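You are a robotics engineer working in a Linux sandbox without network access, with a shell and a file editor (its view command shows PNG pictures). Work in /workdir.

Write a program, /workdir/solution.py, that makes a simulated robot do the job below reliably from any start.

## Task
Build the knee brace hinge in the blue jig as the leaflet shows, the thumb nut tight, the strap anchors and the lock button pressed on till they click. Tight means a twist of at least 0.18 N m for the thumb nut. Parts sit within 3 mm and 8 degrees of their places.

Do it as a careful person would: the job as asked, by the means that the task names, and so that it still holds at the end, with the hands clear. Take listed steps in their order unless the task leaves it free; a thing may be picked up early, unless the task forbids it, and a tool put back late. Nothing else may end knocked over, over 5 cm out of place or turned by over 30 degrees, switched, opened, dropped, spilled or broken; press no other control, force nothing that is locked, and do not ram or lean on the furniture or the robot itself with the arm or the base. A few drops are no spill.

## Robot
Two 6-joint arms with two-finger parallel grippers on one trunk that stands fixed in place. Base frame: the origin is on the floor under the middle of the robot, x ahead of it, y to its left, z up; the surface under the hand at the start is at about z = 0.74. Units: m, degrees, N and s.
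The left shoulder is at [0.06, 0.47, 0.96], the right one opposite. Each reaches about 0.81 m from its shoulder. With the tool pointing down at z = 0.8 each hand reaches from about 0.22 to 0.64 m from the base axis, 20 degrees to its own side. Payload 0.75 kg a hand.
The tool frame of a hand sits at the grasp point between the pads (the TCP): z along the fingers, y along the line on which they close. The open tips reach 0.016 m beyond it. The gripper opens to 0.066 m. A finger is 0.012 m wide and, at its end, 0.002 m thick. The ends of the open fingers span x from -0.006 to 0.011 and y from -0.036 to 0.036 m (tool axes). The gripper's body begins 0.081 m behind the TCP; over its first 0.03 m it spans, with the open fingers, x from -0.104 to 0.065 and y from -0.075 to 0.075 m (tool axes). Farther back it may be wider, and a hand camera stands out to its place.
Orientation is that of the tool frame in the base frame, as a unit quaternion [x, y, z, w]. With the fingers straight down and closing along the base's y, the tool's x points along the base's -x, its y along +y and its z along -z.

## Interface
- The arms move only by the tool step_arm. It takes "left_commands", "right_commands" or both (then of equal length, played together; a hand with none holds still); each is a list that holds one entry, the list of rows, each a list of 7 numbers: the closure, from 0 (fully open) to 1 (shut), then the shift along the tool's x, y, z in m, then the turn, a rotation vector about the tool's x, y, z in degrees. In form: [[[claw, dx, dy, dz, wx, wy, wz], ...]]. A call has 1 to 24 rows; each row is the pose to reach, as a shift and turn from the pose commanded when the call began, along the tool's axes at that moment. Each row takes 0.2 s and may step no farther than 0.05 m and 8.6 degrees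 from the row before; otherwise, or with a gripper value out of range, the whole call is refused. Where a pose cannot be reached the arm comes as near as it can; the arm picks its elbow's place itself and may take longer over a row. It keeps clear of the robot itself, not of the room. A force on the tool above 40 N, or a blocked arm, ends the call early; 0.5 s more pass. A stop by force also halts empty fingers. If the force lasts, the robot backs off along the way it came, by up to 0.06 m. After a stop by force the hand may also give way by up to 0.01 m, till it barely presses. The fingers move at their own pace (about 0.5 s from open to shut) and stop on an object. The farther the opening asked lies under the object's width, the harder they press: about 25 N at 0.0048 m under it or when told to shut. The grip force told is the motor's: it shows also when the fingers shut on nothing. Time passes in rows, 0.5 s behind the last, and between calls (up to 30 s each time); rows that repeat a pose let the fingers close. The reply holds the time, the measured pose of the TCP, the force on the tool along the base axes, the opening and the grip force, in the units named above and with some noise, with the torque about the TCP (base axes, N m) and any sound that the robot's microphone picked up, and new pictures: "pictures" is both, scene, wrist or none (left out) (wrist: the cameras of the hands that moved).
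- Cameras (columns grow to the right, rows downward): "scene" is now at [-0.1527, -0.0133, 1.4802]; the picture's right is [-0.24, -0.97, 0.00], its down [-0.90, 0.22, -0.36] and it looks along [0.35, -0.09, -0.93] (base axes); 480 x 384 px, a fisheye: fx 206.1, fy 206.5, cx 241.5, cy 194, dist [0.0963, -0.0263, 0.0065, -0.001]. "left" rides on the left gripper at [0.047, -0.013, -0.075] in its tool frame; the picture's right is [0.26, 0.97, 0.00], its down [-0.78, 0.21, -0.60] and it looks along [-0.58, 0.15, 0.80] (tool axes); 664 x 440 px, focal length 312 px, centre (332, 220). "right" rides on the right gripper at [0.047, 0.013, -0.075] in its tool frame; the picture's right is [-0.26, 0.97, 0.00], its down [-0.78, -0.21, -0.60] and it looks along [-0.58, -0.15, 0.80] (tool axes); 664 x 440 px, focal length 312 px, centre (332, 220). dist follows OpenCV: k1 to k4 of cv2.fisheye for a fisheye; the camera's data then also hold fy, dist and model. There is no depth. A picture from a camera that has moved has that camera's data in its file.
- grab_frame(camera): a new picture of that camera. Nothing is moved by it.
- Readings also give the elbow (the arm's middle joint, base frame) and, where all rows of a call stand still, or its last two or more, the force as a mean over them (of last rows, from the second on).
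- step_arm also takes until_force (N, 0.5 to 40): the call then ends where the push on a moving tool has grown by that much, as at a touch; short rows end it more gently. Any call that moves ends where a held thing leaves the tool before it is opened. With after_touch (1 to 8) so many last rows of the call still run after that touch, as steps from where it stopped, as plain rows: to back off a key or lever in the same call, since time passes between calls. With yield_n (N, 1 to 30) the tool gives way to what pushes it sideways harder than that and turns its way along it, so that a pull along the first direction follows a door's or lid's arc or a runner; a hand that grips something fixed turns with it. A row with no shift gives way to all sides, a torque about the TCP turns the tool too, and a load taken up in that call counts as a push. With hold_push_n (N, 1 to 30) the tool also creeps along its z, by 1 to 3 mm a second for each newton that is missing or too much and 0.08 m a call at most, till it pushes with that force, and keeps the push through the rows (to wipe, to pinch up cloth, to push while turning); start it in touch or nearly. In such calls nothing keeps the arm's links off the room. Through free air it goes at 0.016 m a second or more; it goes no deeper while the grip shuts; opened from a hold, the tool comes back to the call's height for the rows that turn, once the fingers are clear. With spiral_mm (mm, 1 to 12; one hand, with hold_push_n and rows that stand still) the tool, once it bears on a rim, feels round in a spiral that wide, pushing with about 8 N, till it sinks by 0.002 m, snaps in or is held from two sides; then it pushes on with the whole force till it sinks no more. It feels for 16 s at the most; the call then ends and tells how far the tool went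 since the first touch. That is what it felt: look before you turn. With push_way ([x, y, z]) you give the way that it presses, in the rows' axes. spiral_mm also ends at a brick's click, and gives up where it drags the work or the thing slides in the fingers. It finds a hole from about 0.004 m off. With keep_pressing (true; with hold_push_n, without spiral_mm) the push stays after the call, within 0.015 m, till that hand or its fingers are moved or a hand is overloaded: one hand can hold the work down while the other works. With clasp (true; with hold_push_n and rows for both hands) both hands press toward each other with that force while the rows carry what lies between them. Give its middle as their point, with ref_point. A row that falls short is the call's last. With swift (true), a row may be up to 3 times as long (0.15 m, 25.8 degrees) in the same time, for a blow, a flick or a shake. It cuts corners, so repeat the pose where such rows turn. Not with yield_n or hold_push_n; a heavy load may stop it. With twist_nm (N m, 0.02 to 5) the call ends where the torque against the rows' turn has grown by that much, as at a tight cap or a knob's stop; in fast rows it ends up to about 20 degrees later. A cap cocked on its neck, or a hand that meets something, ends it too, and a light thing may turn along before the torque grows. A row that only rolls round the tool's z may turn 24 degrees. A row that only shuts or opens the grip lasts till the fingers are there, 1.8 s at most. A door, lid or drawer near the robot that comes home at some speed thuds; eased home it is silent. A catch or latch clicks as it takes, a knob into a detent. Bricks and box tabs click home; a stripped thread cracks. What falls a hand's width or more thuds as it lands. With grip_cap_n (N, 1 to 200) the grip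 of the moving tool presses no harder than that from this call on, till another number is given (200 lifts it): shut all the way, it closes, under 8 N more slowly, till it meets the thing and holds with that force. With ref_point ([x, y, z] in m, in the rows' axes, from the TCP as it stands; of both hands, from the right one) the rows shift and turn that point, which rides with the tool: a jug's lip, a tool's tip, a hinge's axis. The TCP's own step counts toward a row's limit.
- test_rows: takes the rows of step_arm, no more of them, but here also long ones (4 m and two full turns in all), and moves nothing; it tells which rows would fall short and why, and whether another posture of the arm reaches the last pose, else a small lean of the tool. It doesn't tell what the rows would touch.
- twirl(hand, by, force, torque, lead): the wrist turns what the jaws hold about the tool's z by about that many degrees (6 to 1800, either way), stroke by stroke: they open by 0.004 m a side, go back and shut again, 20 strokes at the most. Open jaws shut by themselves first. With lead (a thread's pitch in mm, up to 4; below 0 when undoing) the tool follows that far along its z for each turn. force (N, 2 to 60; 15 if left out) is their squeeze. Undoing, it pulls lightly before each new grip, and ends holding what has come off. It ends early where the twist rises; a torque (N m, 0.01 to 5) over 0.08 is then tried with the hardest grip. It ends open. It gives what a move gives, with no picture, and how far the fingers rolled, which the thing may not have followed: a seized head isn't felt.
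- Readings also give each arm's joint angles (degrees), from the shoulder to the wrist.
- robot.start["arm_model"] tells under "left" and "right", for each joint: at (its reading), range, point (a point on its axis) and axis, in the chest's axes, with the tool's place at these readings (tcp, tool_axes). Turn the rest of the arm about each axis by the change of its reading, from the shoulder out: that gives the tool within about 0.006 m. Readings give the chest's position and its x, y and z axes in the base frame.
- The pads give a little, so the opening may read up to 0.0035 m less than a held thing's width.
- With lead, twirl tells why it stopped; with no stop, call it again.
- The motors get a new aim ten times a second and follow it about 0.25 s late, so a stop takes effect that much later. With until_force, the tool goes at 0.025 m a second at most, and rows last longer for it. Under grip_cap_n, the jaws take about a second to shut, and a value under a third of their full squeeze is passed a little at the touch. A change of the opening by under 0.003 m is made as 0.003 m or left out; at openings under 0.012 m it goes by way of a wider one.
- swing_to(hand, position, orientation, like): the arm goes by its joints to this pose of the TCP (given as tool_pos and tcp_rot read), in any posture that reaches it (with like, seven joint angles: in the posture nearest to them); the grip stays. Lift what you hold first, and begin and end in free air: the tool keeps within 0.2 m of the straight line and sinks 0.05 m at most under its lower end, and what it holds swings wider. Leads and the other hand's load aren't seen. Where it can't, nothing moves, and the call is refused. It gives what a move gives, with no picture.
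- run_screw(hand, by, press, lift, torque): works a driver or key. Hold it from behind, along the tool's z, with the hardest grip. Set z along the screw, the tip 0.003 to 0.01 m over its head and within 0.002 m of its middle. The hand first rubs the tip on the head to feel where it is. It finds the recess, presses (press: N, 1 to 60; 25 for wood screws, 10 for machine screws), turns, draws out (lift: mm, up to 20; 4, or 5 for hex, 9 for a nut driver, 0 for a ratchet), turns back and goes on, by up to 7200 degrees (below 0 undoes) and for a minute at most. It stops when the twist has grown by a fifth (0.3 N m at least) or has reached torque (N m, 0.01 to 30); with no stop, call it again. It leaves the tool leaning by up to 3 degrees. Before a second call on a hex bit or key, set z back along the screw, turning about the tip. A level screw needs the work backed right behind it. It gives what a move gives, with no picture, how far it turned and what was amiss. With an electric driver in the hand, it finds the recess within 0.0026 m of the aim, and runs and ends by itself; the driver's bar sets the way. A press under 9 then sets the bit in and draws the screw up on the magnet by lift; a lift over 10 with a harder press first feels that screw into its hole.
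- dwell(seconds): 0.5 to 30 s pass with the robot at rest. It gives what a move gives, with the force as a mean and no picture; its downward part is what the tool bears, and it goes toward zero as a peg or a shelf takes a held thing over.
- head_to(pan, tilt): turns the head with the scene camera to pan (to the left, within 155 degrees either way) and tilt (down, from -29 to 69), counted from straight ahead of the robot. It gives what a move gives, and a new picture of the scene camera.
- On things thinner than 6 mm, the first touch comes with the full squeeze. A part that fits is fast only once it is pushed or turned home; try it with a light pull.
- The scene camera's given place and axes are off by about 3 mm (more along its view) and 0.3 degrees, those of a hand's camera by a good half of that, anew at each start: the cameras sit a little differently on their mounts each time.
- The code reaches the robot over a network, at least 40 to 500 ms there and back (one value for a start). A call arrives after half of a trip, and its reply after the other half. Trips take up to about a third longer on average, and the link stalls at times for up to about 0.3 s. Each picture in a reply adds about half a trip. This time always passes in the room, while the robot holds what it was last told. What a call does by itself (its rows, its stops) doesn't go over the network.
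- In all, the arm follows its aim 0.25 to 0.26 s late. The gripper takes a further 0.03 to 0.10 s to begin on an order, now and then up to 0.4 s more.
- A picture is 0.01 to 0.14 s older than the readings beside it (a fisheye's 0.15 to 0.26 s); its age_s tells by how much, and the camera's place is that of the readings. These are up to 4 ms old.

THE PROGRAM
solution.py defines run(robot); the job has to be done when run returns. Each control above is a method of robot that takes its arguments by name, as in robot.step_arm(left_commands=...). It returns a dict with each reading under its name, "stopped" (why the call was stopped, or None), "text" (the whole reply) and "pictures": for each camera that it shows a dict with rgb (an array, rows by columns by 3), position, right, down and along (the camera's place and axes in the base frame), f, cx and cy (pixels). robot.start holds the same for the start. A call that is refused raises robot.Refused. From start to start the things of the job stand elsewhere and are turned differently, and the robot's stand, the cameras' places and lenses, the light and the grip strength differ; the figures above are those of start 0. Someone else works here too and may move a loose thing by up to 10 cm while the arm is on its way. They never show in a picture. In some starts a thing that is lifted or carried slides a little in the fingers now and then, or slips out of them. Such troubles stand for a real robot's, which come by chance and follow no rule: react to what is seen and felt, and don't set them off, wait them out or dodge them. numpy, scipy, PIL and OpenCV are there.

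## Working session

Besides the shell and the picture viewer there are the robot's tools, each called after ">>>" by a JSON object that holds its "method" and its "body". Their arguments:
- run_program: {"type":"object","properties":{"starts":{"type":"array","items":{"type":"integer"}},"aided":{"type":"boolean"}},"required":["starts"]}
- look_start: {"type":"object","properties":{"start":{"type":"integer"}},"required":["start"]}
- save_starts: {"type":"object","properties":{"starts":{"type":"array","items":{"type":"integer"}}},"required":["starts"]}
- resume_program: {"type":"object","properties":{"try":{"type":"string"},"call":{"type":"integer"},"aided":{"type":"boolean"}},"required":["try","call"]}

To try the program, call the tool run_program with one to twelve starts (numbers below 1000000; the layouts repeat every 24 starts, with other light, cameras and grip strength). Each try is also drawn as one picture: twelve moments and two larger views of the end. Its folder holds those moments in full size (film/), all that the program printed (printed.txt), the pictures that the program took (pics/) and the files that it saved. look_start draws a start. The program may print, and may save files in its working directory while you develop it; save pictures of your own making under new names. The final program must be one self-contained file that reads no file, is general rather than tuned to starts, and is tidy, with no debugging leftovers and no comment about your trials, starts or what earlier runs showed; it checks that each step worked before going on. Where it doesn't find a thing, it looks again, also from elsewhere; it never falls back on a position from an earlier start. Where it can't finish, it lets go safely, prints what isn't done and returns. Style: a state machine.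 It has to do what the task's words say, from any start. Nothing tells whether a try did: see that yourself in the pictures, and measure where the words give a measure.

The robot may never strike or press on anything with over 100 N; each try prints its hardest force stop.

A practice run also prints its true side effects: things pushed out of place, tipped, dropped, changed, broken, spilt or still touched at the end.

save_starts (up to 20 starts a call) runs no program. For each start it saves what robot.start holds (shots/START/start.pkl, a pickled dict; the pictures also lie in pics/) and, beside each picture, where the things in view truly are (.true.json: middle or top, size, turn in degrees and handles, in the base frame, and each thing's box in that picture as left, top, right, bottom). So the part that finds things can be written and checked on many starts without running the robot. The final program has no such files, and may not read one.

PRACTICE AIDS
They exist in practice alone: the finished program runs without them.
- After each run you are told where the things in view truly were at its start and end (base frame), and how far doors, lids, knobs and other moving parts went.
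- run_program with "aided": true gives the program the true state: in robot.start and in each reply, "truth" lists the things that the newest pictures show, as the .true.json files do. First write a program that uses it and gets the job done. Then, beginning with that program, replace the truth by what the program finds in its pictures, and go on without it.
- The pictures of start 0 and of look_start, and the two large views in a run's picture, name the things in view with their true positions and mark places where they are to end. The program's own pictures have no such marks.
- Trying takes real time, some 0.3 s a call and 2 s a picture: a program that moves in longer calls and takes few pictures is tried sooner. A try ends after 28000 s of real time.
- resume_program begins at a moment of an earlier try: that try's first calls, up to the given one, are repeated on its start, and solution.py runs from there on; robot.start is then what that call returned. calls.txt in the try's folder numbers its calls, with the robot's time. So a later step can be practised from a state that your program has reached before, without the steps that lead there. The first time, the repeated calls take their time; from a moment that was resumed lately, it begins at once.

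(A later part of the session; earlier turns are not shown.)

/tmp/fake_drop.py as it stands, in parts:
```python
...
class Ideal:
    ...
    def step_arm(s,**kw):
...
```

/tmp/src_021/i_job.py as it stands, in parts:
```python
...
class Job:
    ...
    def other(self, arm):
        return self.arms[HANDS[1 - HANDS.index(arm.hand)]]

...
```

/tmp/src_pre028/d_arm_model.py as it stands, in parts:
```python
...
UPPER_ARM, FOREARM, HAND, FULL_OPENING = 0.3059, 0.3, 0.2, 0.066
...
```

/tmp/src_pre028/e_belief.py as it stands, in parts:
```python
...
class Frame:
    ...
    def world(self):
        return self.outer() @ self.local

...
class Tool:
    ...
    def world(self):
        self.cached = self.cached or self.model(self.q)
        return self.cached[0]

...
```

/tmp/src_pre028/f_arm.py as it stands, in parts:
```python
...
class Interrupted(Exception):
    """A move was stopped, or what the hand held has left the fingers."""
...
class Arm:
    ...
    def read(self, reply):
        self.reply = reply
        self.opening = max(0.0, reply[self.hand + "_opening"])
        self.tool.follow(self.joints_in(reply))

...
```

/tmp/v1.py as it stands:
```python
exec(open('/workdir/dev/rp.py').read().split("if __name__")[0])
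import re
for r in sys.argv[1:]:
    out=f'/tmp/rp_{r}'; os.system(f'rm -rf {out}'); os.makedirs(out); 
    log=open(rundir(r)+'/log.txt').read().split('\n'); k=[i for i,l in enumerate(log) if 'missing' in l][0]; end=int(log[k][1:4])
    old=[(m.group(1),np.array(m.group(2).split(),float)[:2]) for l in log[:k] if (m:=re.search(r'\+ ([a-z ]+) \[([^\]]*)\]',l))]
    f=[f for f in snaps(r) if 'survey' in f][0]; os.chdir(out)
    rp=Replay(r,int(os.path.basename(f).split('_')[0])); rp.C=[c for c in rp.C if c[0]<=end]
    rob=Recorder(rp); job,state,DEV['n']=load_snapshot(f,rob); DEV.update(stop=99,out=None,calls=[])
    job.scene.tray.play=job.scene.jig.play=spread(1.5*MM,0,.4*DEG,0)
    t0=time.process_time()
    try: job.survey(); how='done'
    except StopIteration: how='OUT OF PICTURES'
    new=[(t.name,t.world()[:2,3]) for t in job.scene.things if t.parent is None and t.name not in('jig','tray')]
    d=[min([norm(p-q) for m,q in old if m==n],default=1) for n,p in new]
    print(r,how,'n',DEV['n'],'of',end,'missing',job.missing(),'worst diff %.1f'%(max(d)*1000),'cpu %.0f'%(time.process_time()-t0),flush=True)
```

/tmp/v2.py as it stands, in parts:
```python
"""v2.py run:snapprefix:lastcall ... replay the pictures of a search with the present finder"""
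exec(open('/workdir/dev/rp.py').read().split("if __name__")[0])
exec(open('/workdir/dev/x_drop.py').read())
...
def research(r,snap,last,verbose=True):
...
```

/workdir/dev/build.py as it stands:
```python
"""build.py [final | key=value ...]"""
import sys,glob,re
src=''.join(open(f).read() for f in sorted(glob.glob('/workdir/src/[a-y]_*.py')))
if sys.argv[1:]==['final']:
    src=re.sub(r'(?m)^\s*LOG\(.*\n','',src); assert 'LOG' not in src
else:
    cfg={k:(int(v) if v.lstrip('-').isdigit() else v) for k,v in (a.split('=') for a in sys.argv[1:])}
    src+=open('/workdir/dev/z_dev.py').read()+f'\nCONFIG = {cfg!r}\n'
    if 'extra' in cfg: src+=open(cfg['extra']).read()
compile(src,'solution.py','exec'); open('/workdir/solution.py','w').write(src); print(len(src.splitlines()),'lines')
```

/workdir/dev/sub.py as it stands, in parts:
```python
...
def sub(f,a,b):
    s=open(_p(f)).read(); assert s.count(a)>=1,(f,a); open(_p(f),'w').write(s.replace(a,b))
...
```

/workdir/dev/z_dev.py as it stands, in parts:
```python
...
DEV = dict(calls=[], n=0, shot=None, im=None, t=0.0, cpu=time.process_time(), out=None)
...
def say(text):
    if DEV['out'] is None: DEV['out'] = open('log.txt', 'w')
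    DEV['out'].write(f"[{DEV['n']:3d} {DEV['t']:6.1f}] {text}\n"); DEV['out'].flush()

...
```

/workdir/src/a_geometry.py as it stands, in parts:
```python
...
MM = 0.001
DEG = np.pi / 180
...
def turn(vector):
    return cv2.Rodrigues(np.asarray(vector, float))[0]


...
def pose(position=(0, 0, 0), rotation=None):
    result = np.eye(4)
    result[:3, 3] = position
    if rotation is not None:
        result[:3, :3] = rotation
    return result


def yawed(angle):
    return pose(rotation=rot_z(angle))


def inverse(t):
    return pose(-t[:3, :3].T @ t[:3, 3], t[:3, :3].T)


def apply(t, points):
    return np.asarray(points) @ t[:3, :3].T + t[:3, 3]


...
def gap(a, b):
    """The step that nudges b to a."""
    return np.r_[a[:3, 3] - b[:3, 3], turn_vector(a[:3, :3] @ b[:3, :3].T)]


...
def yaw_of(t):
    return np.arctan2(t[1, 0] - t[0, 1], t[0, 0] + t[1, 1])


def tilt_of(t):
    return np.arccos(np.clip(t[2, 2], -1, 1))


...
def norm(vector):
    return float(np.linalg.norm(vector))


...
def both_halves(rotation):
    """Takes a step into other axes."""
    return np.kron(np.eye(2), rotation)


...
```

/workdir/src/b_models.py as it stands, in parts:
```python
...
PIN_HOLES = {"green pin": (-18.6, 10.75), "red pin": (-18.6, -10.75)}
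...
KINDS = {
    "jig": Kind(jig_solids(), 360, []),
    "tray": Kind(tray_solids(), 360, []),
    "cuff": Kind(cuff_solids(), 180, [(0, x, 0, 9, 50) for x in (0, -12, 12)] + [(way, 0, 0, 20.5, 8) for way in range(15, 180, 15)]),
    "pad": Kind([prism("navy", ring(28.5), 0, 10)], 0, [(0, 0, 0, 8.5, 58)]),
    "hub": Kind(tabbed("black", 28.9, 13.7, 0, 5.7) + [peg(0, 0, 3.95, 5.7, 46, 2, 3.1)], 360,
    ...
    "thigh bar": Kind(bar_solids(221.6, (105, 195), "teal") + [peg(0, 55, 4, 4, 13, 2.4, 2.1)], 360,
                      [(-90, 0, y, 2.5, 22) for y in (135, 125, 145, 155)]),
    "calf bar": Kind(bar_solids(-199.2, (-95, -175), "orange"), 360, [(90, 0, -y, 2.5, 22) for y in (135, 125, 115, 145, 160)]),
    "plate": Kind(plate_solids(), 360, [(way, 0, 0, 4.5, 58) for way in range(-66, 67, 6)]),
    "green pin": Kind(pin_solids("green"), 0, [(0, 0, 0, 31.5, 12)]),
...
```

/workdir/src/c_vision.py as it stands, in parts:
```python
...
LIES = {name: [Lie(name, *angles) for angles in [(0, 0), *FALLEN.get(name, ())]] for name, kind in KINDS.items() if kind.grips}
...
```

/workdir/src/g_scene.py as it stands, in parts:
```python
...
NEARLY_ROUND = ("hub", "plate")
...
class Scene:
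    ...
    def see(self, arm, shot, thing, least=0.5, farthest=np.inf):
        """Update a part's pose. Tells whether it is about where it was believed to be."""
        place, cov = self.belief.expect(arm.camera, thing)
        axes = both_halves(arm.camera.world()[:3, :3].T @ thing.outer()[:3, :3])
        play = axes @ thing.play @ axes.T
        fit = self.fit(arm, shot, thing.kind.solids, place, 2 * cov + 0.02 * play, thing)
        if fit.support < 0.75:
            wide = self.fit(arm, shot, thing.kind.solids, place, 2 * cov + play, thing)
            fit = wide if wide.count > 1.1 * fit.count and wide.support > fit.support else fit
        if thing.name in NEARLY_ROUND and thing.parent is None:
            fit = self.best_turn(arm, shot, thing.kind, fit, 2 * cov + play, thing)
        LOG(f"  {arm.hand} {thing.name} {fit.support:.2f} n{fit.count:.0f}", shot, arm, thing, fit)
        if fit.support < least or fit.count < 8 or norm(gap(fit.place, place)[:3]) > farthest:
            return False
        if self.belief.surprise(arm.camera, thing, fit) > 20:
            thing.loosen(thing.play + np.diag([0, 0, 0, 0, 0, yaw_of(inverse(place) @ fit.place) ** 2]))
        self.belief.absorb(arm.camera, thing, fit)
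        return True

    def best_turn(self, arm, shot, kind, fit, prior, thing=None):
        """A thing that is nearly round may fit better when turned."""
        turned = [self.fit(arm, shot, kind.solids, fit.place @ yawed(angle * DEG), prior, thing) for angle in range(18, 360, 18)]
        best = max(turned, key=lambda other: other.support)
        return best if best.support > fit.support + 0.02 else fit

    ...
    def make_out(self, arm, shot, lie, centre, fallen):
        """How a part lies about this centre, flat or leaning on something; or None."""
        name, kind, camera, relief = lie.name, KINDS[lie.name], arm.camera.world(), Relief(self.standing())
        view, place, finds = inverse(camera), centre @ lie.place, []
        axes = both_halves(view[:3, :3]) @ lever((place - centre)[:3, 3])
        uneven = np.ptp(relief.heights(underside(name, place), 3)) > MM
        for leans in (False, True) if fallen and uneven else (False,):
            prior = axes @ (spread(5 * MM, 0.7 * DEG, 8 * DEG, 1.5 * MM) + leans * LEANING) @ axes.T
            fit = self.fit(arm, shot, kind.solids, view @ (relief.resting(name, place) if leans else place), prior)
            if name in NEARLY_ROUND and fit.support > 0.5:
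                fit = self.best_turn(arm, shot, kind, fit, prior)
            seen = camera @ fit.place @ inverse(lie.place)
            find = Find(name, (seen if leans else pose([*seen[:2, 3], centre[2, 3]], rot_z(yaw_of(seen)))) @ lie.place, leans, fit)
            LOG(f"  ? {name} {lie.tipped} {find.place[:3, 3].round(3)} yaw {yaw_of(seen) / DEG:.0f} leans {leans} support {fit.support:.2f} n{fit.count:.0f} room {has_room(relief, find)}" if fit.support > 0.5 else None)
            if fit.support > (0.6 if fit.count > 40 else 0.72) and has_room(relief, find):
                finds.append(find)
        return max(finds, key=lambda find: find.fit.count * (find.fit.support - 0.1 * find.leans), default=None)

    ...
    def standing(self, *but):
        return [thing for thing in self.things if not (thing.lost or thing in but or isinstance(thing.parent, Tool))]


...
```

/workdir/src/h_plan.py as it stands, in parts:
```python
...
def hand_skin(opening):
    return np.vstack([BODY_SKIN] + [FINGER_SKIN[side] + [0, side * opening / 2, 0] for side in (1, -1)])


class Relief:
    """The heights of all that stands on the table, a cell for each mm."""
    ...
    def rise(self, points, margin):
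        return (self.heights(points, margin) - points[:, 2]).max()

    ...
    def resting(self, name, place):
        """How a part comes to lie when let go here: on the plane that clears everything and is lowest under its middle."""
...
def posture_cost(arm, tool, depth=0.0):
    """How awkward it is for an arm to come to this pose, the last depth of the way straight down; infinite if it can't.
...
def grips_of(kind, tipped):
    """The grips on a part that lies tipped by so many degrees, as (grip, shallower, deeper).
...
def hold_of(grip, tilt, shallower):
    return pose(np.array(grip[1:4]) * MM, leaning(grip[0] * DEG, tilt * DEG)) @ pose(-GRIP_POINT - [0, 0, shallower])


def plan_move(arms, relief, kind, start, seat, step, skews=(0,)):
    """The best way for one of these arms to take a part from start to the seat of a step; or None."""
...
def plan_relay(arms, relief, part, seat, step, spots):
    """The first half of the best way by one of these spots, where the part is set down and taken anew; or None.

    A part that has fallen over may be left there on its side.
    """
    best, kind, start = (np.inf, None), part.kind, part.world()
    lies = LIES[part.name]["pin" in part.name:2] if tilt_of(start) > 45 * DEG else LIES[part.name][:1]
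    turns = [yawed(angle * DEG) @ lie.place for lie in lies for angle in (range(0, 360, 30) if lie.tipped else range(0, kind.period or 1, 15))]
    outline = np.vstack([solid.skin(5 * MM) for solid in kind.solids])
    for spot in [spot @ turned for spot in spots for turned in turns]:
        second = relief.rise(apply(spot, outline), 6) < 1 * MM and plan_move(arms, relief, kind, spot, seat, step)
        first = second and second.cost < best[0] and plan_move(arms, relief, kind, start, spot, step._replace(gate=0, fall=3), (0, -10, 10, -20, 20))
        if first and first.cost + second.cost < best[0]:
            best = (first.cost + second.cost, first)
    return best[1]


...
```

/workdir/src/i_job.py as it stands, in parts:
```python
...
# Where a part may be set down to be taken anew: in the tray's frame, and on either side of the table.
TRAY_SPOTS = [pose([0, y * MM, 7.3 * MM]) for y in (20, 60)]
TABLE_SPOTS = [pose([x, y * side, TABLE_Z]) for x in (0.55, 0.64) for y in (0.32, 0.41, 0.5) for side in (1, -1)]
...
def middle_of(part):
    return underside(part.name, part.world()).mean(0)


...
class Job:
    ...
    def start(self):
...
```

View /tmp/a.png

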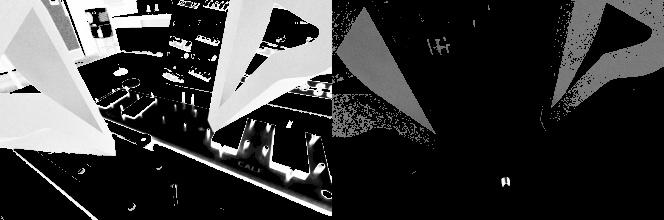

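```bash
cd /workdir; python3 - <<'E'
exec(open('dev/sub.py').read())
sub('src/g_scene.py','''    def best_turn(self, arm, shot, kind, fit, prior, thing=None):
        """A thing that is nearly round may fit better when turned."""
        turned = [self.fit(arm, shot, kind.solids, fit.place @ yawed(angle * DEG), prior, thing) for angle in range(18, 360, 18)]
        best = max(turned, key=lambda other: other.support)
        return best if best.support > fit.support + 0.02 else fit''','''    def best_turn(self, arm, shot, lie, fit, prior, thing=None):
        """A thing of which the most striking piece is round may fit better when turned."""
        starts = [fit.place @ inverse(lie.place) @ yawed(angle * DEG) @ lie.place for angle in range(18, 360, 18)]
        best = max((self.fit(arm, shot, KINDS[lie.name].solids, start, prior, thing) for start in starts), key=lambda other: other.support)
        return best if best.support > fit.support + 0.02 else fit''')
sub('src/g_scene.py','fit = self.best_turn(arm, shot, thing.kind, fit, 2 * cov + play, thing)','fit = self.best_turn(arm, shot, LIES[thing.name][0], fit, 2 * cov + play, thing)')
sub('src/g_scene.py','''            if name in NEARLY_ROUND and fit.support > 0.5:
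                fit = self.best_turn(arm, shot, kind, fit, prior)''','''            if name in NEARLY_ROUND and fit.support > 0.5 or name in PIN_HOLES and lie.tipped:
                fit = self.best_turn(arm, shot, lie, fit, prior)''')
E
cat dev/sub.py; grep -n "DROP.*pin\|RESULT.*pin" runs/028_start*/log.txt | cut -c1-140; ls runs/028_start5/snap | grep search
```

```text
def _p(f): return '/workdir/src/'+f+('' if f.endswith('.py') else '.py')
def sub(f,a,b):
    s=open(_p(f)).read(); assert s.count(a)>=1,(f,a); open(_p(f),'w').write(s.replace(a,b))
def between(f,a,b,new):
    s=open(_p(f)).read(); i=s.index(a); j=s.index(b,i) if b else len(s); open(_p(f),'w').write(s[:i]+new+s[j:])
runs/028_start0/log.txt:478:[294  536.7] DROP green pin row 3 at [ 0.43  -0.051  0.782]
runs/028_start0/log.txt:582:[361  684.0] RESULT FAIL green pin tries 1
runs/028_start1/log.txt:275:[156  267.3] DROP green pin row 5 at [ 0.436 -0.036  0.785]
runs/028_start1/log.txt:380:[223  412.2] RESULT FAIL green pin tries 1
runs/028_start11/log.txt:502:[305  637.8] DROP green pin row 4 at [0.499 0.034 0.8  ]
runs/028_start11/log.txt:531:[321  674.8] RESULT ok green pin tries 2
runs/028_start2/log.txt:468:[316  558.4] DROP green pin row 8 at [0.553 0.041 0.818]
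runs/028_start2/log.txt:572:[382  720.3] RESULT FAIL green pin tries 1
runs/028_start5/log.txt:372:[224  513.7] DROP green pin row 5 at [0.519 0.011 0.807]
runs/028_start5/log.txt:476:[290  675.3] RESULT FAIL green pin tries 1
runs/028_start6/log.txt:310:[222  533.5] DROP red pin row 8 at [0.551 0.013 0.816]
runs/028_start6/log.txt:414:[288  695.2] RESULT FAIL red pin tries 1
029_search.pkl
079_search.pkl
150_search.pkl
226_search.pklTraceback (most recent call last):
  File "<stdin>", line 2, in <module>
  File "<string>", line 3, in sub
FileNotFoundError: [Errno 2] No such file or directory: '/workdir/src/src/g_scene.py'
```

```bash
cd /workdir; python3 - <<'E'
exec(open('dev/sub.py').read())
sub('g_scene','''    def best_turn(self, arm, shot, kind, fit, prior, thing=None):
        """A thing that is nearly round may fit better when turned."""
        turned = [self.fit(arm, shot, kind.solids, fit.place @ yawed(angle * DEG), prior, thing) for angle in range(18, 360, 18)]
        best = max(turned, key=lambda other: other.support)
        return best if best.support > fit.support + 0.02 else fit''','''    def best_turn(self, arm, shot, lie, fit, prior, thing=None):
        """A thing of which the most striking piece is round may fit better when turned."""
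        starts = [fit.place @ inverse(lie.place) @ yawed(angle * DEG) @ lie.place for angle in range(18, 360, 18)]
        best = max((self.fit(arm, shot, KINDS[lie.name].solids, start, prior, thing) for start in starts), key=lambda other: other.support)
        return best if best.support > fit.support + 0.02 else fit''')
sub('g_scene','fit = self.best_turn(arm, shot, thing.kind, fit, 2 * cov + play, thing)','fit = self.best_turn(arm, shot, LIES[thing.name][0], fit, 2 * cov + play, thing)')
sub('g_scene','''            if name in NEARLY_ROUND and fit.support > 0.5:
                fit = self.best_turn(arm, shot, kind, fit, prior)''','''            if name in NEARLY_ROUND and fit.support > 0.5 or name in PIN_HOLES and lie.tipped:
                fit = self.best_turn(arm, shot, lie, fit, prior)''')
E
for s in 0 1 2 6; do ls runs/028_start$s/snap | grep search | tr '\n' ' '; echo; done
(N=4 python3 /tmp/v2.py 5:226:245 0:296:312 1:158:175 > /tmp/o1 2>&1 &) ; sleep 100; cat /tmp/o1 | cut -c1-170
```

```text
027_search.pkl 040_search.pkl 052_search.pkl 065_search.pkl 077_search.pkl 089_search.pkl 124_search.pkl 160_search.pkl 192_search.pkl 253_search.pkl 296_search.pkl 
030_search.pkl 080_search.pkl 119_search.pkl 158_search.pkl 236_search.pkl 298_search.pkl 339_search.pkl 347_search.pkl 
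028_search.pkl 077_search.pkl 120_search.pkl 318_search.pkl 
031_search.pkl 033_search.pkl 087_search.pkl 131_search.pkl 169_search.pkl 224_search.pkl 
===== 5:226:245
[231 0.0] + green pin [ 0.444 -0.061 0.75 ] 126 leans False 83 | seen [444.2 -61.1 749. ] true [0.46, -0.053] foot 0.743 yaw -59.0 tilt 83
[234 0.0] left green pin 0.58 n22 | seen [442.5 -62.1 749.9] true [0.46, -0.053] foot 0.743 yaw -59.0 tilt 83
[237 0.0] right green pin 0.69 n31 | seen [444.1 -61.1 750. ] true [0.46, -0.053] foot 0.743 yaw -59.0 tilt 83
[240 0.0] left green pin 0.63 n27 | seen [443.4 -62. 750.1] true [0.46, -0.053] foot 0.743 yaw -59.0 tilt 83
   PLAN relay 2 right cost 9.7 q [47. 59. 66. -6. 31. 15.] seat q [ 49.  66.  50.  17.  42. -54.] open 19 lean 24 -> 24 15s
===== 0:296:312
[302 0.0] + green pin [ 0.453 -0.039 0.75 ] -106 leans False 83 | seen [452.9 -38.9 750.4] true [0.439, -0.033] foot 0.743 yaw -100.0 tilt 83
[305 0.0] right green pin 0.86 n18 | seen [453.2 -36.9 750.5] true [0.439, -0.033] foot 0.743 yaw -100.0 tilt 83
[308 0.0] left green pin 0.86 n12 | seen [453.5 -37.1 750.5] true [0.439, -0.033] foot 0.743 yaw -100.0 tilt 83
[311 0.0] right green pin 0.74 n20 | seen [453.5 -36.8 750.5] true [0.439, -0.033] foot 0.743 yaw -100.0 tilt 83
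   NO PLAN; drag ('left', array([-27., -22.,   0.])) 75s
===== 1:158:175
[164 0.0] + green pin [ 0.398 -0.067 0.748] -141 leans True 81 | seen [397.1 -66.1 748.6] true [0.39, -0.049] foot 0.743 yaw -124.0 tilt 83
[167 0.0] right green pin 0.69 n24 | seen [397.4 -65.4 749.5] true [0.39, -0.049] foot 0.743 yaw -124.0 tilt 83
[170 0.0] left green pin 0.77 n20 | seen [397. -65.7 749.9] true [0.39, -0.049] foot 0.743 yaw -124.0 tilt 83
[173 0.0] right green pin 0.61 n27 | seen [397.1 -65.8 749.7] true [0.39, -0.049] foot 0.743 yaw -124.0 tilt 83
```

```bash
cd /workdir; cat /tmp/o1 | tail -1 | cut -c1-170; grep -h "DROP\|RESULT" runs/028_start*/log.txt >/dev/null; for s in 0 1 2 3 4 5 6 8 10 11; do echo "S$s: $(grep "DROP\|RESULT" runs/028_start$s/log.txt | sed -E 's/\[ *([0-9]+) +[0-9.]+\] DROP ([a-z ]+) row.*/\1 \2/; s/.*RESULT (ok|FAIL).*/\1;/' | tr '\n' ' ')"; done
```

```text
   PLAN relay 2 right cost 8.3 q [ 54.  53.  74.   0.  38. -66.] seat q [ 56.  64.  53.  -6.  46. 125.] open 24 lean 1 -> 0 9s
S0: 25 thigh bar ok; 122 pad ok; 158 washer ok; FAIL; 251 hub ok; 294 green pin FAIL; 
S1: 28 calf bar ok; 78 thigh bar ok; 117 pad ok; 156 green pin FAIL; 234 washer ok; 296 button ok; 337 anchor FAIL; 
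S2: 26 pad ok; 75 hub ok; 118 thigh bar FAIL; 316 green pin FAIL; 
S3: 24 cuff ok; 76 thigh bar FAIL; 199 hub ok; 262 button FAIL; 
S4: 20 calf bar ok; 90 thigh bar ok; 126 washer ok; 204 nut ok; 236 pad ok; FAIL; 
S5: 27 washer ok; 77 thigh bar FAIL; 148 plate ok; 224 green pin FAIL; 
S6: 29 thigh bar FAIL; 85 washer ok; 129 plate FAIL; 222 red pin FAIL; 
S8: 29 washer FAIL; 85 thigh bar ok; 135 hub ok; 174 anchor ok; FAIL; 276 plate ok; 
S10: 33 washer ok; 81 hub ok; 117 thigh bar ok; 165 nut FAIL; 281 calf bar FAIL; 
S11: 28 washer ok; 68 hub ok; 102 thigh bar ok; ok; 187 plate FAIL; 267 cuff ok; 305 green pin ok; 
```

```bash
cd /workdir; (N=3 python3 /tmp/v2.py 2:120:140 3:078:100 10:283:330 > /tmp/o1 2>&1 &) ; N=3 timeout 400 python3 /tmp/v2.py 6:131:165 8:031:70 11:189:230 > /tmp/o2 2>&1; sleep 20; cat /tmp/o1 /tmp/o2 | cut -c1-170
```

```text
===== 2:120:140
[128 0.0] left thigh bar 0.90 n82 | seen [518.8 39.3 758.6] true [0.571, 0.126] foot 0.759 yaw -121.0 tilt 0
[132 0.0] right thigh bar 0.88 n161 | seen [518.5 39.7 758.3] true [0.571, 0.126] foot 0.759 yaw -121.0 tilt 0
[137 0.0] left thigh bar 0.89 n140 | seen [518.4 39.1 758.5] true [0.571, 0.126] foot 0.759 yaw -121.0 tilt 0
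   NO PLAN; drag ('left', array([-41.,  25.,   0.])) 10s
===== 3:078:100
[ 88 0.0] left thigh bar 0.92 n165 | seen [556.3 33.5 763.6] true [0.549, 0.132] foot 0.749 yaw -90.0 tilt 54
[ 92 0.0] right thigh bar 0.89 n169 | seen [557.7 34.4 763. ] true [0.549, 0.132] foot 0.749 yaw -90.0 tilt 54
[ 97 0.0] left thigh bar 0.94 n95 | seen [557.4 33.9 762.8] true [0.549, 0.132] foot 0.749 yaw -90.0 tilt 54
   NO PLAN; drag ('left', array([-46., -48.,   0.])) 5s
===== 10:283:330
grep: /tmp/rp/log.txt: binary file matches
   NO PLAN; drag ('left', array([-28.,   0.,   0.])) 16s
===== 6:131:165
[143 0.0] left plate 0.90 n75 | seen [ 449.9 -141.6 747.6] true [0.454, -0.139] foot 0.748 yaw -87.0 tilt 0
] true [0.571, 0.126] foot 0.759 yaw -121.0 tilt 0
[137 0.0] left thigh bar 0.89 n140 | seen [518.4 39.1 758.5] true [0.571, 0.126] foot 0.759 yaw -121.0 tilt 0
   PLAN relay 0 left cost 28.6 q [ 57.  78.  35. -12.  23.  19.] seat q [ 36.  71.  43.  36.  27. -42.] open 66 lean 47 -> 47 0s
===== 8:031:70
[ 39 0.0] left washer 0.95 n52 | seen [487.1 -69.8 747.7] true [0.489, -0.074] foot 0.748 yaw -82.0 tilt 0
[ 42 0.0] right washer 0.88 n14 | seen [487.5 -69.3 747.7] true [0.489, -0.074] foot 0.748 yaw -82.0 tilt 0
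[ 45 0.0] right washer 0.92 n44 | seen [487. -69.6 747.8] true [0.489, -0.074] foot 0.748 yaw -82.0 tilt 0
   PLAN relay 0 right cost 26.7 q [  34.   57.   78.   74.   27. -102.] seat q [42. 76. 35. -2. 28.  2.] open 38 lean 43 -> 43 0s
===== 11:189:230
grep: /tmp/rp/log.txt: binary file matches
```

```bash
cd /workdir; python3 - <<'E'
exec(open('dev/sub.py').read())
sub('b_models','''[(-90, 0, y, 2.5, 22) for y in (135, 125, 145, 155)]),''','''[(way, 0, y, 2.5, 22) for way in (-90, 90) for y in (135, 125, 145, 155, 80, 30)]),''')
sub('b_models','''"orange"), 360, [(90, 0, -y, 2.5, 22) for y in (135, 125, 115, 145, 160)]),''','''"orange"), 360,
                     [(way, 0, -y, 2.5, 22) for way in (90, -90) for y in (135, 125, 115, 145, 160, 70, 40)]),''')
E
sed -i 's#out=./tmp/rp.; os.makedirs#out="/tmp/rp%d"%os.getpid(); os.makedirs#; s#/tmp/rp/log.txt#log.txt#' /tmp/v2.py
(N=2 python3 /tmp/v2.py 2:120:140 3:078:100 5:079:110 > /tmp/o1 2>&1 &) ; N=3 timeout 400 python3 /tmp/v2.py 10:283:330 11:189:230 6:031:50 > /tmp/o2 2>&1; sleep 30; cat /tmp/o1 /tmp/o2 | cut -c1-170
```

```text
===== 2:120:140
[132 0.0] right thigh bar 0.88 n161 | seen [518.5 39.7 758.3] true [0.571, 0.126] foot 0.759 yaw -121.0 tilt 0
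[137 0.0] left thigh bar 0.89 n140 | seen [518.4 39.1 758.5] true [0.571, 0.126] foot 0.759 yaw -121.0 tilt 0
   NO PLAN; drag ('left', array([-12., -20.,   0.])) 16s
===== 3:078:100
[ 92 0.0] right thigh bar 0.89 n169 | seen [557.7 34.4 763. ] true [0.549, 0.132] foot 0.749 yaw -90.0 tilt 54
[ 97 0.0] left thigh bar 0.94 n95 | seen [557.4 33.9 762.8] true [0.549, 0.132] foot 0.749 yaw -90.0 tilt 54
   NO PLAN; drag ('left', array([-27., -22.,   0.])) 9s
===== 5:079:110
[105 0.0] left thigh bar 0.64 n9 | seen [472.9 45.8 757.8] true [0.515, 0.142] foot 0.731 yaw -92.0 tilt 177
===== 10:283:330
[288 0.0] left calf bar 0.97 n130 
[291 0.0] right calf bar 0.96 n87 
[294 0.0] left calf bar 0.90 n90 
   NO PLAN; drag ('left', array([-28.,   0.,   0.])) 30s
===== 11:189:230
[218 0.0] ? plate 0 [0.475 0.489 0.74 ] yaw 168 leans False support 0.68 n12 room False
===== 6:031:50
[ 33 0.0] ? thigh bar 0 [ 0.791 -0.171 0.74 ] yaw -3 leans False support 0.65 n11 room True
```

```bash
cd /workdir; cat > /tmp/v5.py <<'E'
src=open('/tmp/v2.py').read(); exec(src[:src.rindex("if __name__")])
import pickle
for a in sys.argv[1:]:
    r,snap,last=a.split(':'); job,part=research('028_start'+r,snap+'_search',int(last),False)
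    T=part.world(); print(a,T[:3,3].round(3),'yaw',round(yaw_of(T)/DEG),'tilt',round(tilt_of(T)/DEG),'jig',job.scene.jig.world()[:3,3].round(3),'tray',job.scene.tray.world()[:3,3].round(3))
    relief=Relief(job.scene.standing(part)); kind=KINDS[part.name]
    for (g,sh,dp),arm in itertools.product(grips_of(kind,tilt_of(T)/DEG),job.arms.values()):
        o=[]
        for tilt in range(7,110,4):
            h=hold_of(g,tilt,sh); c=posture_cost(arm,T@h)
            if c<np.inf: o.append((tilt,round(c),round(relief.rise(apply(T@h,hand_skin(.029)),1)/MM)))
        if o: print(' ',arm.hand,g[:4],o[::2])
    im=Relief(job.scene.standing()).maps[0][450:1100,150:600]; cv2.imwrite(f'/tmp/r{r}.png',np.clip(im.T[::-1,::-1]*3.,0,255).astype(np.uint8))
E
python3 /tmp/v5.py 2:120:140 10:283:330 2>&1 | cut -c1-200; python3 -c "
import cv2,numpy as np; cv2.imwrite('/tmp/a.png',np.hstack([cv2.imread('/tmp/r2.png'),cv2.imread('/tmp/r10.png')]))"
```

```text
2:120:140 [0.518 0.039 0.759] yaw -31 tilt 0 jig [0.593 0.012 0.74 ] tray [ 0.439 -0.006  0.74 ]
  right (90, 0, 30, 2.5) [(39, 3, -2), (47, 2, -2)]
  right (90, 0, 30, 7.6) [(39, 3, -7), (47, 1, -7), (63, 7, 8)]
10:283:330 [0.549 0.1   0.765] yaw -1 tilt 26 jig [0.591 0.007 0.74 ] tray [0.425 0.007 0.74 ]
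```

View /tmp/a.png

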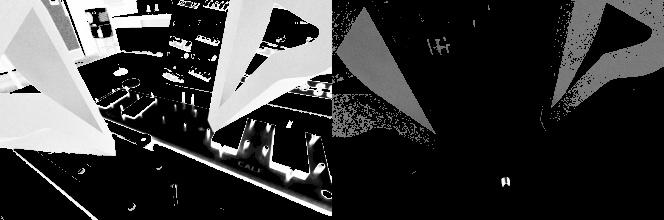

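```bash
cd /workdir; python3 - <<'E'
exec(open('dev/sub.py').read())
sub('i_job','''TRAY_SPOTS = [pose([0, y * MM, 7.3 * MM]) for y in (20, 60)]''','''TRAY_SPOTS = [pose(np.array(at) * MM) for at in ((0, 20, 7.3), (0, 60, 7.3), (28, 195, 18), (-26, 115, 18))]''')
sub('h_plan','''        second = relief.rise(apply(spot, outline), 6) < 1 * MM and plan_move(arms, relief, kind, spot, seat, step)
''','''        steady = relief.rise(apply(spot, outline), 6) < 1 * MM and norm(gap(relief.resting(part.name, spot), spot)[:3]) < 3 * MM
        second = steady and plan_move(arms, relief, kind, spot, seat, step)
''')
E
(N=1 python3 /tmp/v2.py 2:120:140 5:226:245 > /tmp/o1 2>&1 &) ; python3 dev/fake.py 14 0.02 2>&1 | tail -3; sleep 15; cat /tmp/o1 | cut -c1-170; cat dev/fake.py | head -60
```

```text
The hinge is built.
t 942.2999999999988 calls 511 upsets 12
===== 2:120:140
[137 0.0] left thigh bar 0.89 n140 | seen [518.4 39.1 758.5] true [0.571, 0.126] foot 0.759 yaw -121.0 tilt 0
   PLAN relay 4 right cost 11.1 q [ 45.  76.  35.  23.  28. -24.] seat q [ 44.  74.  40.  48.  43. -69.] open 34 lean 43 -> 43 1s
===== 5:226:245
[240 0.0] left green pin 0.63 n27 | seen [443.4 -62. 750.1] true [0.46, -0.053] foot 0.743 yaw -59.0 tilt 83
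   PLAN relay 4 right cost 9.7 q [47. 59. 66. -6. 31. 15.] seat q [ 49.  66.  50.  17.  42. -54.] open 19 lean 24 -> 24 17s
"""fake.py start [chance of a stop] : dry run of the state logic on an ideal robot, without pictures"""
exec(open('/workdir/dev/lib.py').read())
exec(open('/workdir/dev/z_dev.py').read().replace("def run(robot)","def dev_run(robot)"))
s=int(sys.argv[1]); P=float(sys.argv[2]) if len(sys.argv)>2 else 0; rng=np.random.default_rng(s)
FX=pickle.load(open('/workdir/dev/fixtures.pkl','rb'))
NM={'padded cuff':'cuff','round knee pad':'pad','hinge hub':'hub','thumb nut':'nut','lock button':'button','strap anchor':'anchor'}
class Ideal:
    class Refused(Exception): pass
    def __init__(s,start):
        s.start=start; s.t=0; s.state={k:v for k,v in start.items() if k.startswith(('left','right'))}; s.cmd={}; s.turned=0
        s.q={h:joints_for(h,pose(start[h+'_tool_pos'],Rotation.from_quat(start[h+'_tcp_rot']).as_matrix())) for h in HANDS}
    def settle(s,h):
        qc=joints_for(h,s.cmd[h]); v=Slack(h); c=qc+v.terms(qc,np.zeros(6))@v.values; band=(v.terms(qc,-np.ones(6))-v.terms(qc,np.zeros(6)))@v.values
        s.q[h]=np.clip(s.q[h],c-band,c+band); q=s.q[h]/DEG
        if q[4]<8 or abs(q[3])>172 or abs(q[5])>172 or q[1]>81.5 or q[2]<12: say(f'!!!! posture {h} {q.round()}')
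    def reply(s,**k):
        for h in HANDS:
            T=forward(h,s.q[h])[0]; s.state.update({h+'_tool_pos':T[:3,3].tolist(),h+'_tcp_rot':Rotation.from_matrix(T[:3,:3]).as_quat().tolist(),h+'_joint angles':np.insert((s.q[h]-JOINT_ZERO)/DEG,2,0).tolist()})
        return dict(s.state,t=s.t,text=k.get('text',''),stopped=k.get('stopped'),pictures={})
    def swing_to(s,hand,position,orientation,like):
        s.cmd[hand]=pose(position,Rotation.from_quat(orientation).as_matrix()); s.settle(hand); return s.reply()
    def step_arm(s,**kw):
        h='left' if 'left_commands' in kw else 'right'; rows=np.array(kw[h+'_commands'][0]); base=s.cmd[h]; assert 1<=len(rows)<=24
        prev=np.eye(4)
        for r in rows:
            T=pose(r[1:4],turn(r[4:]*DEG)); g=gap(T,prev); assert norm(g[:3])<=.05 and norm(g[3:])<=8.6*DEG and 0<=r[0]<=1; prev=T
            s.cmd[h]=base@T; s.settle(h)
        if 'hold_push_n' in kw:
            s.cmd[h]=s.cmd[h]@pose(np.array(kw['push_way'])*(creep_length(len(rows)) if kw['hold_push_n']<10 else .002)); s.settle(h)
        s.t+=.5+.2*len(rows); op=(1-rows[-1,0])*FULL_OPENING
        if rows[-1,0]==1: op=s.state[h+'_opening'] if s.state[h+'_opening']==0 else .035 if job.state in('screw',) else job.plan.width-.001
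        s.state[h+'_opening']=op; s.state[h+'_ft_torque']=[0,0,0]; s.state[h+'_force']=[0,0,0]
        if job.state=='screw' and rows[-1,0]==1:
            if job.height()>-.0072: job.part.local=raised(job.part.local,-.0003)
            else: s.state[h+'_ft_torque']=[0,0,.6]
        if rng.random()<P:
            s.cmd[h]=forward(h,s.q[h])[0]
            if rng.random()<.5 and rows[-1,0]==1: s.state[h+'_opening']=0.
            return s.reply(stopped='fake stop')
        return s.reply(text='click' if kw.get('hold_push_n',0)>10 else '')
def look(sc,arm,*things): return [True]*len(things)
def stock(sc,arm,shot,wanted,floor=0):
    for t in sc.things: t.lost=False
class Sh: anchored=True
Scene.look=look; Scene.photograph=lambda *a:Sh(); Scene.take_stock=stock
os.makedirs('/tmp/fk',exist_ok=True); d=pickle.load(open(f'/workdir/shots/{s}/start.pkl','rb')); T=truth(s); os.chdir('/tmp/fk'); DEV['tmax']=1e9
job=Job(Recorder(Ideal(d))); sc=job.scene; c=np.eye(6)*1e-6
_LOG=LOG
def LOG(text,job=None,state=None,**k):
    if job is not None: job.state=state.__name__; say(f'== {state.__name__} step {len(job.placed)}')
    else: _LOG(text,**k)
job.state='start'
for h,a in job.arms.items(): a.swing(resting_pose(h))
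sc.jig=sc.add('jig',None,FX[s][0],c,c); sc.tray=sc.add('tray',None,FX[s][1],c,c)
for n,*at in TRAY_PLACES: sc.add(n,sc.tray,pose(np.array(at)*MM),c,c)
for t in T:
    if t['name'] in NM:
        Q=pose([*t['centre'][:2],.74],rot_z((t['yaw']+90)*DEG)); sc.add(NM[t['name']],None,Q@pose([-.0075*(t['name']=='hinge hub'),0,0]),c,c)
for k,n in enumerate(job.missing()): sc.add(n,None,pose([.56+.07*(k//2),.53*(-1 if n in('nut','button') or k%2 else 1),.74]),c,c)
job.run(job.survey); print('t',DEV['t'],'calls',DEV['n'],'upsets',job.upsets)
```

```bash
cd /workdir; for d in runs/02[4567]_start*; do grep -n -B4 "== recover" $d/log.txt | grep -v "jig\|tray\|heal" | sed "s#^#$(basename $d) #" | cut -c1-170; done | head -60; sed -n 1,200p dev/z_dev.py | head -90
```

```text
024_start1 150-[ 59   87.5]   grasp: miss [-0.  -0.2  1.6] [0.1 0.  0.2] F [-1. -1.  2.] open 62.0
024_start1 151-[ 60   89.2]   opening 49.1 of 50
024_start1 152-[ 61   90.8] == place step 1 cpu 8 at 00:49:55
024_start1 153-[ 62   92.5]     ! step_arm stopped in row 5 (left hand): the held thing left the tool; the commanded pose is now the measured one ['stopped in row 5 (left
024_start1 154:[ 62   92.5] == recover step 1 cpu 8 at 00:49:58
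024_start1 --
024_start1 594-[414  543.9]   glide: miss [0.6 0.5 0.1] [ 0.  -0.1 -0. ] F [-1. -1.  1.] open 34.1
024_start1 595-[414  543.9]   grasp: miss [0.6 0.5 0.1] [ 0.  -0.1 -0. ] F [-1. -1.  1.] open 34.1
024_start1 596-[415  545.0]   opening 20.9 of 22
024_start1 597-[416  546.6]     ! step_arm stopped in row 5 (left hand): the held thing left the tool; the commanded pose is now the measured one ['stopped in row 5 (left
024_start1 598:[416  546.6] == recover step 7 cpu 23 at 01:04:54
024_start2 113-[ 46   80.6]   glide: miss [ 0.3 -0.5  0.3] [ 0.   0.2 -0.1] F [-1.  1.  1.] open 62.0
024_start2 114-[ 46   80.6]   grasp: miss [ 0.3 -0.5  0.3] [ 0.   0.2 -0.1] F [-1.  1.  1.] open 62.0
024_start2 115-[ 47   82.3]   opening 49.2 of 50
024_start2 116-[ 48   84.1]     ! step_arm stopped in row 5 (left hand): the held thing left the tool; the commanded pose is now the measured one ['stopped in row 5 (left
024_start2 117:[ 48   84.1] == recover step 1 cpu 6 at 00:49:42
024_start2 --
024_start2 235-[140  232.7]   glide: miss [0.  0.2 1. ] [-0.  -0.1  0.1] F [-2. -1.  1.] open 62.0
024_start2 236-[140  232.7]   grasp: miss [0.  0.2 1. ] [-0.  -0.1  0.1] F [-2. -1.  1.] open 62.0
024_start2 237-[141  234.7]   opening 49.1 of 50
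024_start2 238-[142  236.6]     ! step_arm stopped in row 5 (right hand): the held thing left the tool; the commanded pose is now the measured one ['stopped in row 5 (rig
024_start2 239:[142  236.6] == recover step 3 cpu 9 at 00:53:42
024_start4 199-[ 95  138.6] == place step 2 cpu 10 at 00:51:34
024_start4 201-[ 98  146.1]   right cuff 0.90 n191 d [ 1.2 -0.1 -0.4 -0.2  0.4 -0.9] s 6 | seen [ 502.3 -266.8  778.4] true [0.5, -0.271] foot 0.767 yaw -85.0 tilt 15
024_start4 202-[ 99  149.6]     ! step_arm stopped in row 7 (right hand): the force on the tool passed its limit at 42 N (the readings are from after the stop); the comma
024_start4 203:[ 99  149.6] == recover step 2 cpu 10 at 00:51:56
024_start4 --
024_start4 684-[307  440.3]   grasp: miss [ 0.7  0.1 -0.1] [-0.  -0.  -0.2] F [-1. -2.  1.] open 34.0
024_start4 685-[308  441.6]     ! step_arm None ['stops so far: 1, the hardest at 42 N']
024_start4 686-[308  441.6]   opening 21.1 of 22
024_start4 687-[309  443.0]     ! step_arm stopped in row 5 (left hand): the held thing left the tool; the commanded pose is now the measured one ['stops so far: 1, the h
024_start4 688:[309  443.0] == recover step 7 cpu 23 at 01:00:57
024_start4 --
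024_start4 1149-[478  678.0] == choose step 8 cpu 38 at 01:10:37
024_start4 1150-[478  678.0] plan washer left cost 6.3 tilt 39 drop 5.9 relay False skew 0
024_start4 1151-[478  678.0] == pick step 8 cpu 38 at 01:10:37
024_start4 1152-[479  683.3]     ! step_arm stopped in row 20 (left hand): the arm was blocked (hand on something outside); the commanded pose is now the measured one ['s
024_start4 1153:[479  683.3] == recover step 8 cpu 38 at 01:10:51
024_start5 234-[122  247.8]   left cuff 0.22 n28 d [ 0.4  0.9 -0.6 -0.2  0.1 -0.3] s 4
024_start5 235-[122  247.8] == search step 2 cpu 12 at 00:54:23
024_start5 236-[124  256.5]     ! step_arm stopped in row 8 (right hand): the force on the tool passed its limit at 43 N (the readings are from after the stop); the comma
024_start5 237:[124  256.5] == recover step 2 cpu 13 at 00:54:32
024_start6 173-[ 73  132.0]   left cuff 0.71 n150 d [ 1.3  0.1 -0.4  0.8 -9.9  2.3] s 672 | seen [496.3 298.4 767.7] true [0.488, 0.304] foot 0.758 yaw -90.0 tilt 15
024_start6 174-[ 75  140.1]   hover: miss [-126.1  190.3  -11.9] [-14.    9.5  -1. ] F [0. 0. 2.] open 49.0
024_start6 175-[ 76  142.3]     ! step_arm stopped in row 7 (left hand): the force on the tool passed its limit at 40 N (the readings are from after the stop); the comman
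024_start6 176:[ 76  142.3] == recover step 1 cpu 10 at 00:51:50
024_start6 --
024_start6 330-[160  344.0]   right cuff 0.98 n286 d [-0.8  0.1  1.7 -0.6  4.6 -0.5] s 11 | seen [ 564.5 -406.4  768.7] true [0.564, -0.402] foot 0.762 yaw -68.0 tilt 7
024_start6 331-[160  344.0]   entered (1.0, 0): miss [ -39.8 -317.4    2.6] [-5.4  5.4 21.9] F [-2.  0.  2.] open 49.0
024_start6 332-[161  347.6]     ! step_arm stopped in row 11 (right hand): the arm was blocked; the commanded pose is now the measured one ['stops so far: 2, the hardest 
024_start6 333:[161  347.6] == recover step 2 cpu 14 at 00:58:22
024_start6 --
024_start6 534-[297  505.4]     ! step_arm None ['stops so far: 2, the hardest at 40 N']
024_start6 535-[297  505.4]   hover: miss [320.  -78.5  18.6] [ -9.8  -7.9 -17.8] F [ 9. -2. 38.] open 48.6
024_start6 536-[298  506.5]     ! step_arm None ['stops so far: 2, the hardest at 40 N']
024_start6 537-[299  508.4]     ! step_arm stopped in row 5 (right hand): the force on the tool passed its limit at 44 N (the readings are from after the stop); the comma
024_start6 538:[299  508.4] == recover step 2 cpu 19 at 01:04:18
024_start6 --
024_start6 640-[356  633.6]   right cuff 0.94 n185 d [ 0.2  1.2 -2.7  1.5 -0.9  2.3] s 15 | seen [ 571.8 -353.5  754. ] true [0.57, -0.348] foot 0.752 yaw -72.0 tilt 6
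024_start6 641-[356  633.6]   entered (-2.2, 0): miss [ -18.6 -263.2  -11.9] [-6.2 -1.4 18. ] F [-4. -0. 10.] open 48.6


# ======== DEV ONLY
import pickle, io, os, time, traceback
DEV = dict(calls=[], n=0, shot=None, im=None, t=0.0, cpu=time.process_time(), out=None)
np.set_printoptions(suppress=True, linewidth=200)

def say(text):
    if DEV['out'] is None: DEV['out'] = open('log.txt', 'w')
    DEV['out'].write(f"[{DEV['n']:3d} {DEV['t']:6.1f}] {text}\n"); DEV['out'].flush()

class Recorder:
    def __init__(s, robot): s.robot = robot; s.start = robot.start; s.Refused = robot.Refused
    def __getattr__(s, name):
        def call(**kw):
            reply = getattr(s.robot, name)(**kw); DEV['n'] += 1; DEV['t'] = reply.get('t', DEV['t'])
            if reply.get('truth'): DEV['truth'] = reply['truth']
            slim = dict(reply); slim['pictures'] = {c: {k: v for k, v in p.items() if k != 'rgb'} for c, p in reply.get('pictures', {}).items()}
            DEV['calls'].append((DEV['n'], name, kw, slim))
            extra = [l for l in reply['text'].split('\n') if l and not l.startswith(('t:', 'left', 'right', 'chest', 'head pan', 'truth', 'pictures', 'stops so far')) and name != 'grab_frame']
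            if extra or reply.get('stopped'): say(f"    ! {name} {reply.get('stopped')} {extra}"[:400])
            return reply
        return call

class Pk(pickle.Pickler):
    def persistent_id(s, o):
        if isinstance(o, Recorder): return 'robot'
        if isinstance(o, type) and globals().get(o.__name__) is o: return 'class:' + o.__name__
        if type(o).__name__ == 'Kind': return next(('kind:' + n for n, k in KINDS.items() if k is o), None)
    def reducer_override(s, o):
        if not isinstance(o, type) and globals().get(type(o).__name__) is type(o) and not isinstance(o, tuple):
            return object.__new__(type(o)).__reduce_ex__(1)[:2] + (o.__dict__,)
        if isinstance(o, tuple) and hasattr(o, '_fields'): return type(o), tuple(o)
        return NotImplemented

def load_snapshot(path, robot):
    class Up(pickle.Unpickler):
        def persistent_load(s, i):
            if i == 'class:Plan': return lambda *a: Plan(*a) if len(a) == len(Plan._fields) else Plan(*a[:6], 0.0, *a[6:])
            return robot if i == 'robot' else KINDS[i[5:]] if i.startswith('kind:') else globals()[i[6:]]
    return Up(open(path, 'rb')).load()

def flush_overlay():
    if DEV['im'] is not None: cv2.imwrite(f"ov/{DEV['imn']:03d}.jpg", DEV['im'][::-1, ::-1], [1, 88]); DEV['im'] = None

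def LOG(text, shot=None, arm=None, thing=None, fit=None, job=None, state=None, goal=None, point=None):
    if text is None: return
    if job is not None:
        flush_overlay(); os.makedirs('snap', exist_ok=True)
        with open(f"snap/{DEV['n']:03d}_{state.__name__}.pkl", 'wb') as f: Pk(f).dump((job, state.__name__, DEV['n']))
        if state.__name__ == 'next_step': pickle.dump(DEV['calls'], open('calls.pkl', 'wb'))
        say(f"== {state.__name__} step {len(job.placed)} cpu {time.process_time() - DEV['cpu']:.0f} at {time.strftime('%H:%M:%S')}")
        if len(job.placed) >= DEV.get('stop', 99) or DEV['t'] > DEV.get('tmax', 2300): raise StopIteration
        return
    if goal is not None:
        p = GRIP_POINT if point is None else point; T = arm.tool.world(); way = -goal[:2, 0] / norm(goal[:2, 0]); R = np.array([[*way, 0], [-way[1], way[0], 0], [0, 0, 1]])
        text = f"  {text}: miss {(R @ (apply(T, p) - apply(goal, p)) / MM).round(1)} {(R @ gap(T, goal)[3:] / DEG).round(1)} F {(R @ arm.reply[arm.hand + '_force']).round(0)} open {arm.opening / MM:.1f}"
    if shot is not None:
        os.makedirs('ov', exist_ok=True)
        if shot is not DEV['shot']:
            flush_overlay(); DEV.update(shot=shot, imn=DEV['n'], im=np.clip(shot.image[..., ::-1] * 215, 0, 255).astype(np.uint8).copy())
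        if DEV['im'] is not None:
            th = [(thing.kind.solids, fit.place)] + [(s, inverse(arm.camera.local) @ p) for s, p in arm.fingers()] + [([prism('table', oblong(3000, 3000), 900, 910, False)], np.eye(4))]
            e = Sketch(shot, th).edges(5); col = (0, 200, 0) if thing.name in ('jig', 'tray') else (0, 0, 255)
            for p in shot.project(apply(fit.place, e.point)): cv2.circle(DEV['im'], tuple(np.rint(p * 16).astype(int).tolist()), 8, col, -1, cv2.LINE_AA, 4)
        place, cov = thing.belief.expect(arm.camera, thing); Rw = arm.camera.world()[:3, :3]
        text += f" d {(both_halves(Rw) @ gap(fit.place, place) / ([MM] * 3 + [DEG] * 3)).round(1)} s {thing.belief.surprise(arm.camera, thing, fit):.0f}"
        T = DEV.get('truth'); T = T.get('things', T) if isinstance(T, dict) else T
        if T and thing.name not in ('jig', 'tray'):
            W = arm.camera.world() @ fit.place; near = [t for t in T if thing.name.split()[0] in t['name'] and norm(np.subtract(t['centre'], W[:3, 3])) < 0.13]
            if near:
                t = min(near, key=lambda t: norm(np.subtract(t['centre'], W[:3, 3])))
                text += f" | seen {(W[:3, 3] / MM).round(1)} true {t['centre'][:2]} foot {t['foot_top_z'][0]} yaw {t['yaw']} tilt {t['tilt']}"
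    say(text)

def run(robot):
    robot = Recorder(robot); DEV.update(CONFIG)
    try:
        if DEV.get('snap') and robot.start['t'] > 5:
            job, state, DEV['n'] = load_snapshot(DEV['snap'], robot); state = getattr(job, DEV.get('state', state))
        else:
            job = Job(robot); state = job.start
        job.run(state)
    except StopIteration: pass
    except Exception:
        say(traceback.format_exc()); print(traceback.format_exc()[-600:])
    flush_overlay(); pickle.dump(DEV['calls'], open('calls.pkl', 'wb'))
    print('placed', len(job.placed), 't', DEV['t'], 'calls', DEV['n'], 'cpu', round(time.process_time() - DEV['cpu']))
```

```bash
cd /workdir; cat > dev/x_drop2.py <<'E'

_Job = Job
class Job(_Job):
    def __init__(self, robot):
        _Job.__init__(self, robot)
        at = robot.start['left_tool_pos']
        self.rng = np.random.default_rng(int(abs(at[0] * 1e4) + abs(at[1] * 1e6)) + 5)
        chance = {int(self.rng.integers(0, 4)): .5, 4: .35, 5: .5, 6: .6, 7: 1, 8: .35, 9: 1, 10: .2, 11: 1}
        self.todo = [k for k, p in chance.items() if self.rng.random() < p]
        self.dropped = None
    def scan(self, hand, view, wanted, fallen=False):
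        _Job.scan(self, hand, view, wanted, fallen)
        T = DEV.get('truth'); T = T.get('things', T) if isinstance(T, dict) else T
        if fallen and T: say('TRUE ' + '; '.join(f"{t['name']} {t['centre']} yaw {t['yaw']} tilt {t['tilt']}" for t in T if self.step.name.split()[0] in t['name']))
    def arm_drop(self, row):
        arm = self.plan.arm; self.todo.remove(len(self.placed)); self.dropped = len(self.placed)
        def send(commands, **options):
            del arm.send
            commands = list(commands); commands += commands[-1:] * 12
            rows = []
            for k, command in enumerate(commands[:row + 3]):
                step = both_halves(arm.command[:3, :3].T) @ gap(command, arm.command)
                rows.append([1.0 if k < row else max(0.0, 1 - (self.plan.width + 0.006) / FULL_OPENING), *step[:3].round(4).tolist(), *(step[3:] / DEG).round(2).tolist()])
            reply = arm.robot.step_arm(**{arm.hand + '_commands': [rows]})
            arm.command = arm.command @ pose(rows[-1][1:4], turn(np.multiply(rows[-1][4:], DEG)))
            arm.read(reply); arm.held_width = 0.0; arm.closure = rows[-1][0]
            say(f'DROP {self.step.name} row {row} at {middle_of(self.part).round(3)}')
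            raise Interrupted(arm)
        arm.send = send
    def lift(self, arm, least):
        if len(self.placed) in self.todo and self.part.parent is arm.tool and self.rng.random() < .4: self.arm_drop(int(self.rng.integers(3, 5)))
        return _Job.lift(self, arm, least)
    def place(self):
        if len(self.placed) in self.todo: self.arm_drop(int(self.rng.integers(3, 8)))
        return _Job.place(self)
    def next_step(self):
        if self.dropped == len(self.placed): say(f'RESULT ok {self.step.name} tries {self.tries}')
        return _Job.next_step(self)
    def give_up(self):
        say(f'RESULT FAIL {self.step.name} tries {self.tries}')
        return _Job.give_up(self)
E
python3 /tmp/v1.py 027_start10 027_start13 027_start17 2>&1 | tail -4; python3 dev/build.py extra=/workdir/dev/x_drop2.py stop=12 tmax=1020; rm -rf /tmp/src_029; cp -r src /tmp/src_029
```

```text
027_start10 done n 23 of 23 missing [] worst diff 1.5 cpu 11
027_start13 done n 17 of 17 missing [] worst diff 3.9 cpu 7
027_start17 done n 17 of 17 missing [] worst diff 4.2 cpu 7
2289 lines
```

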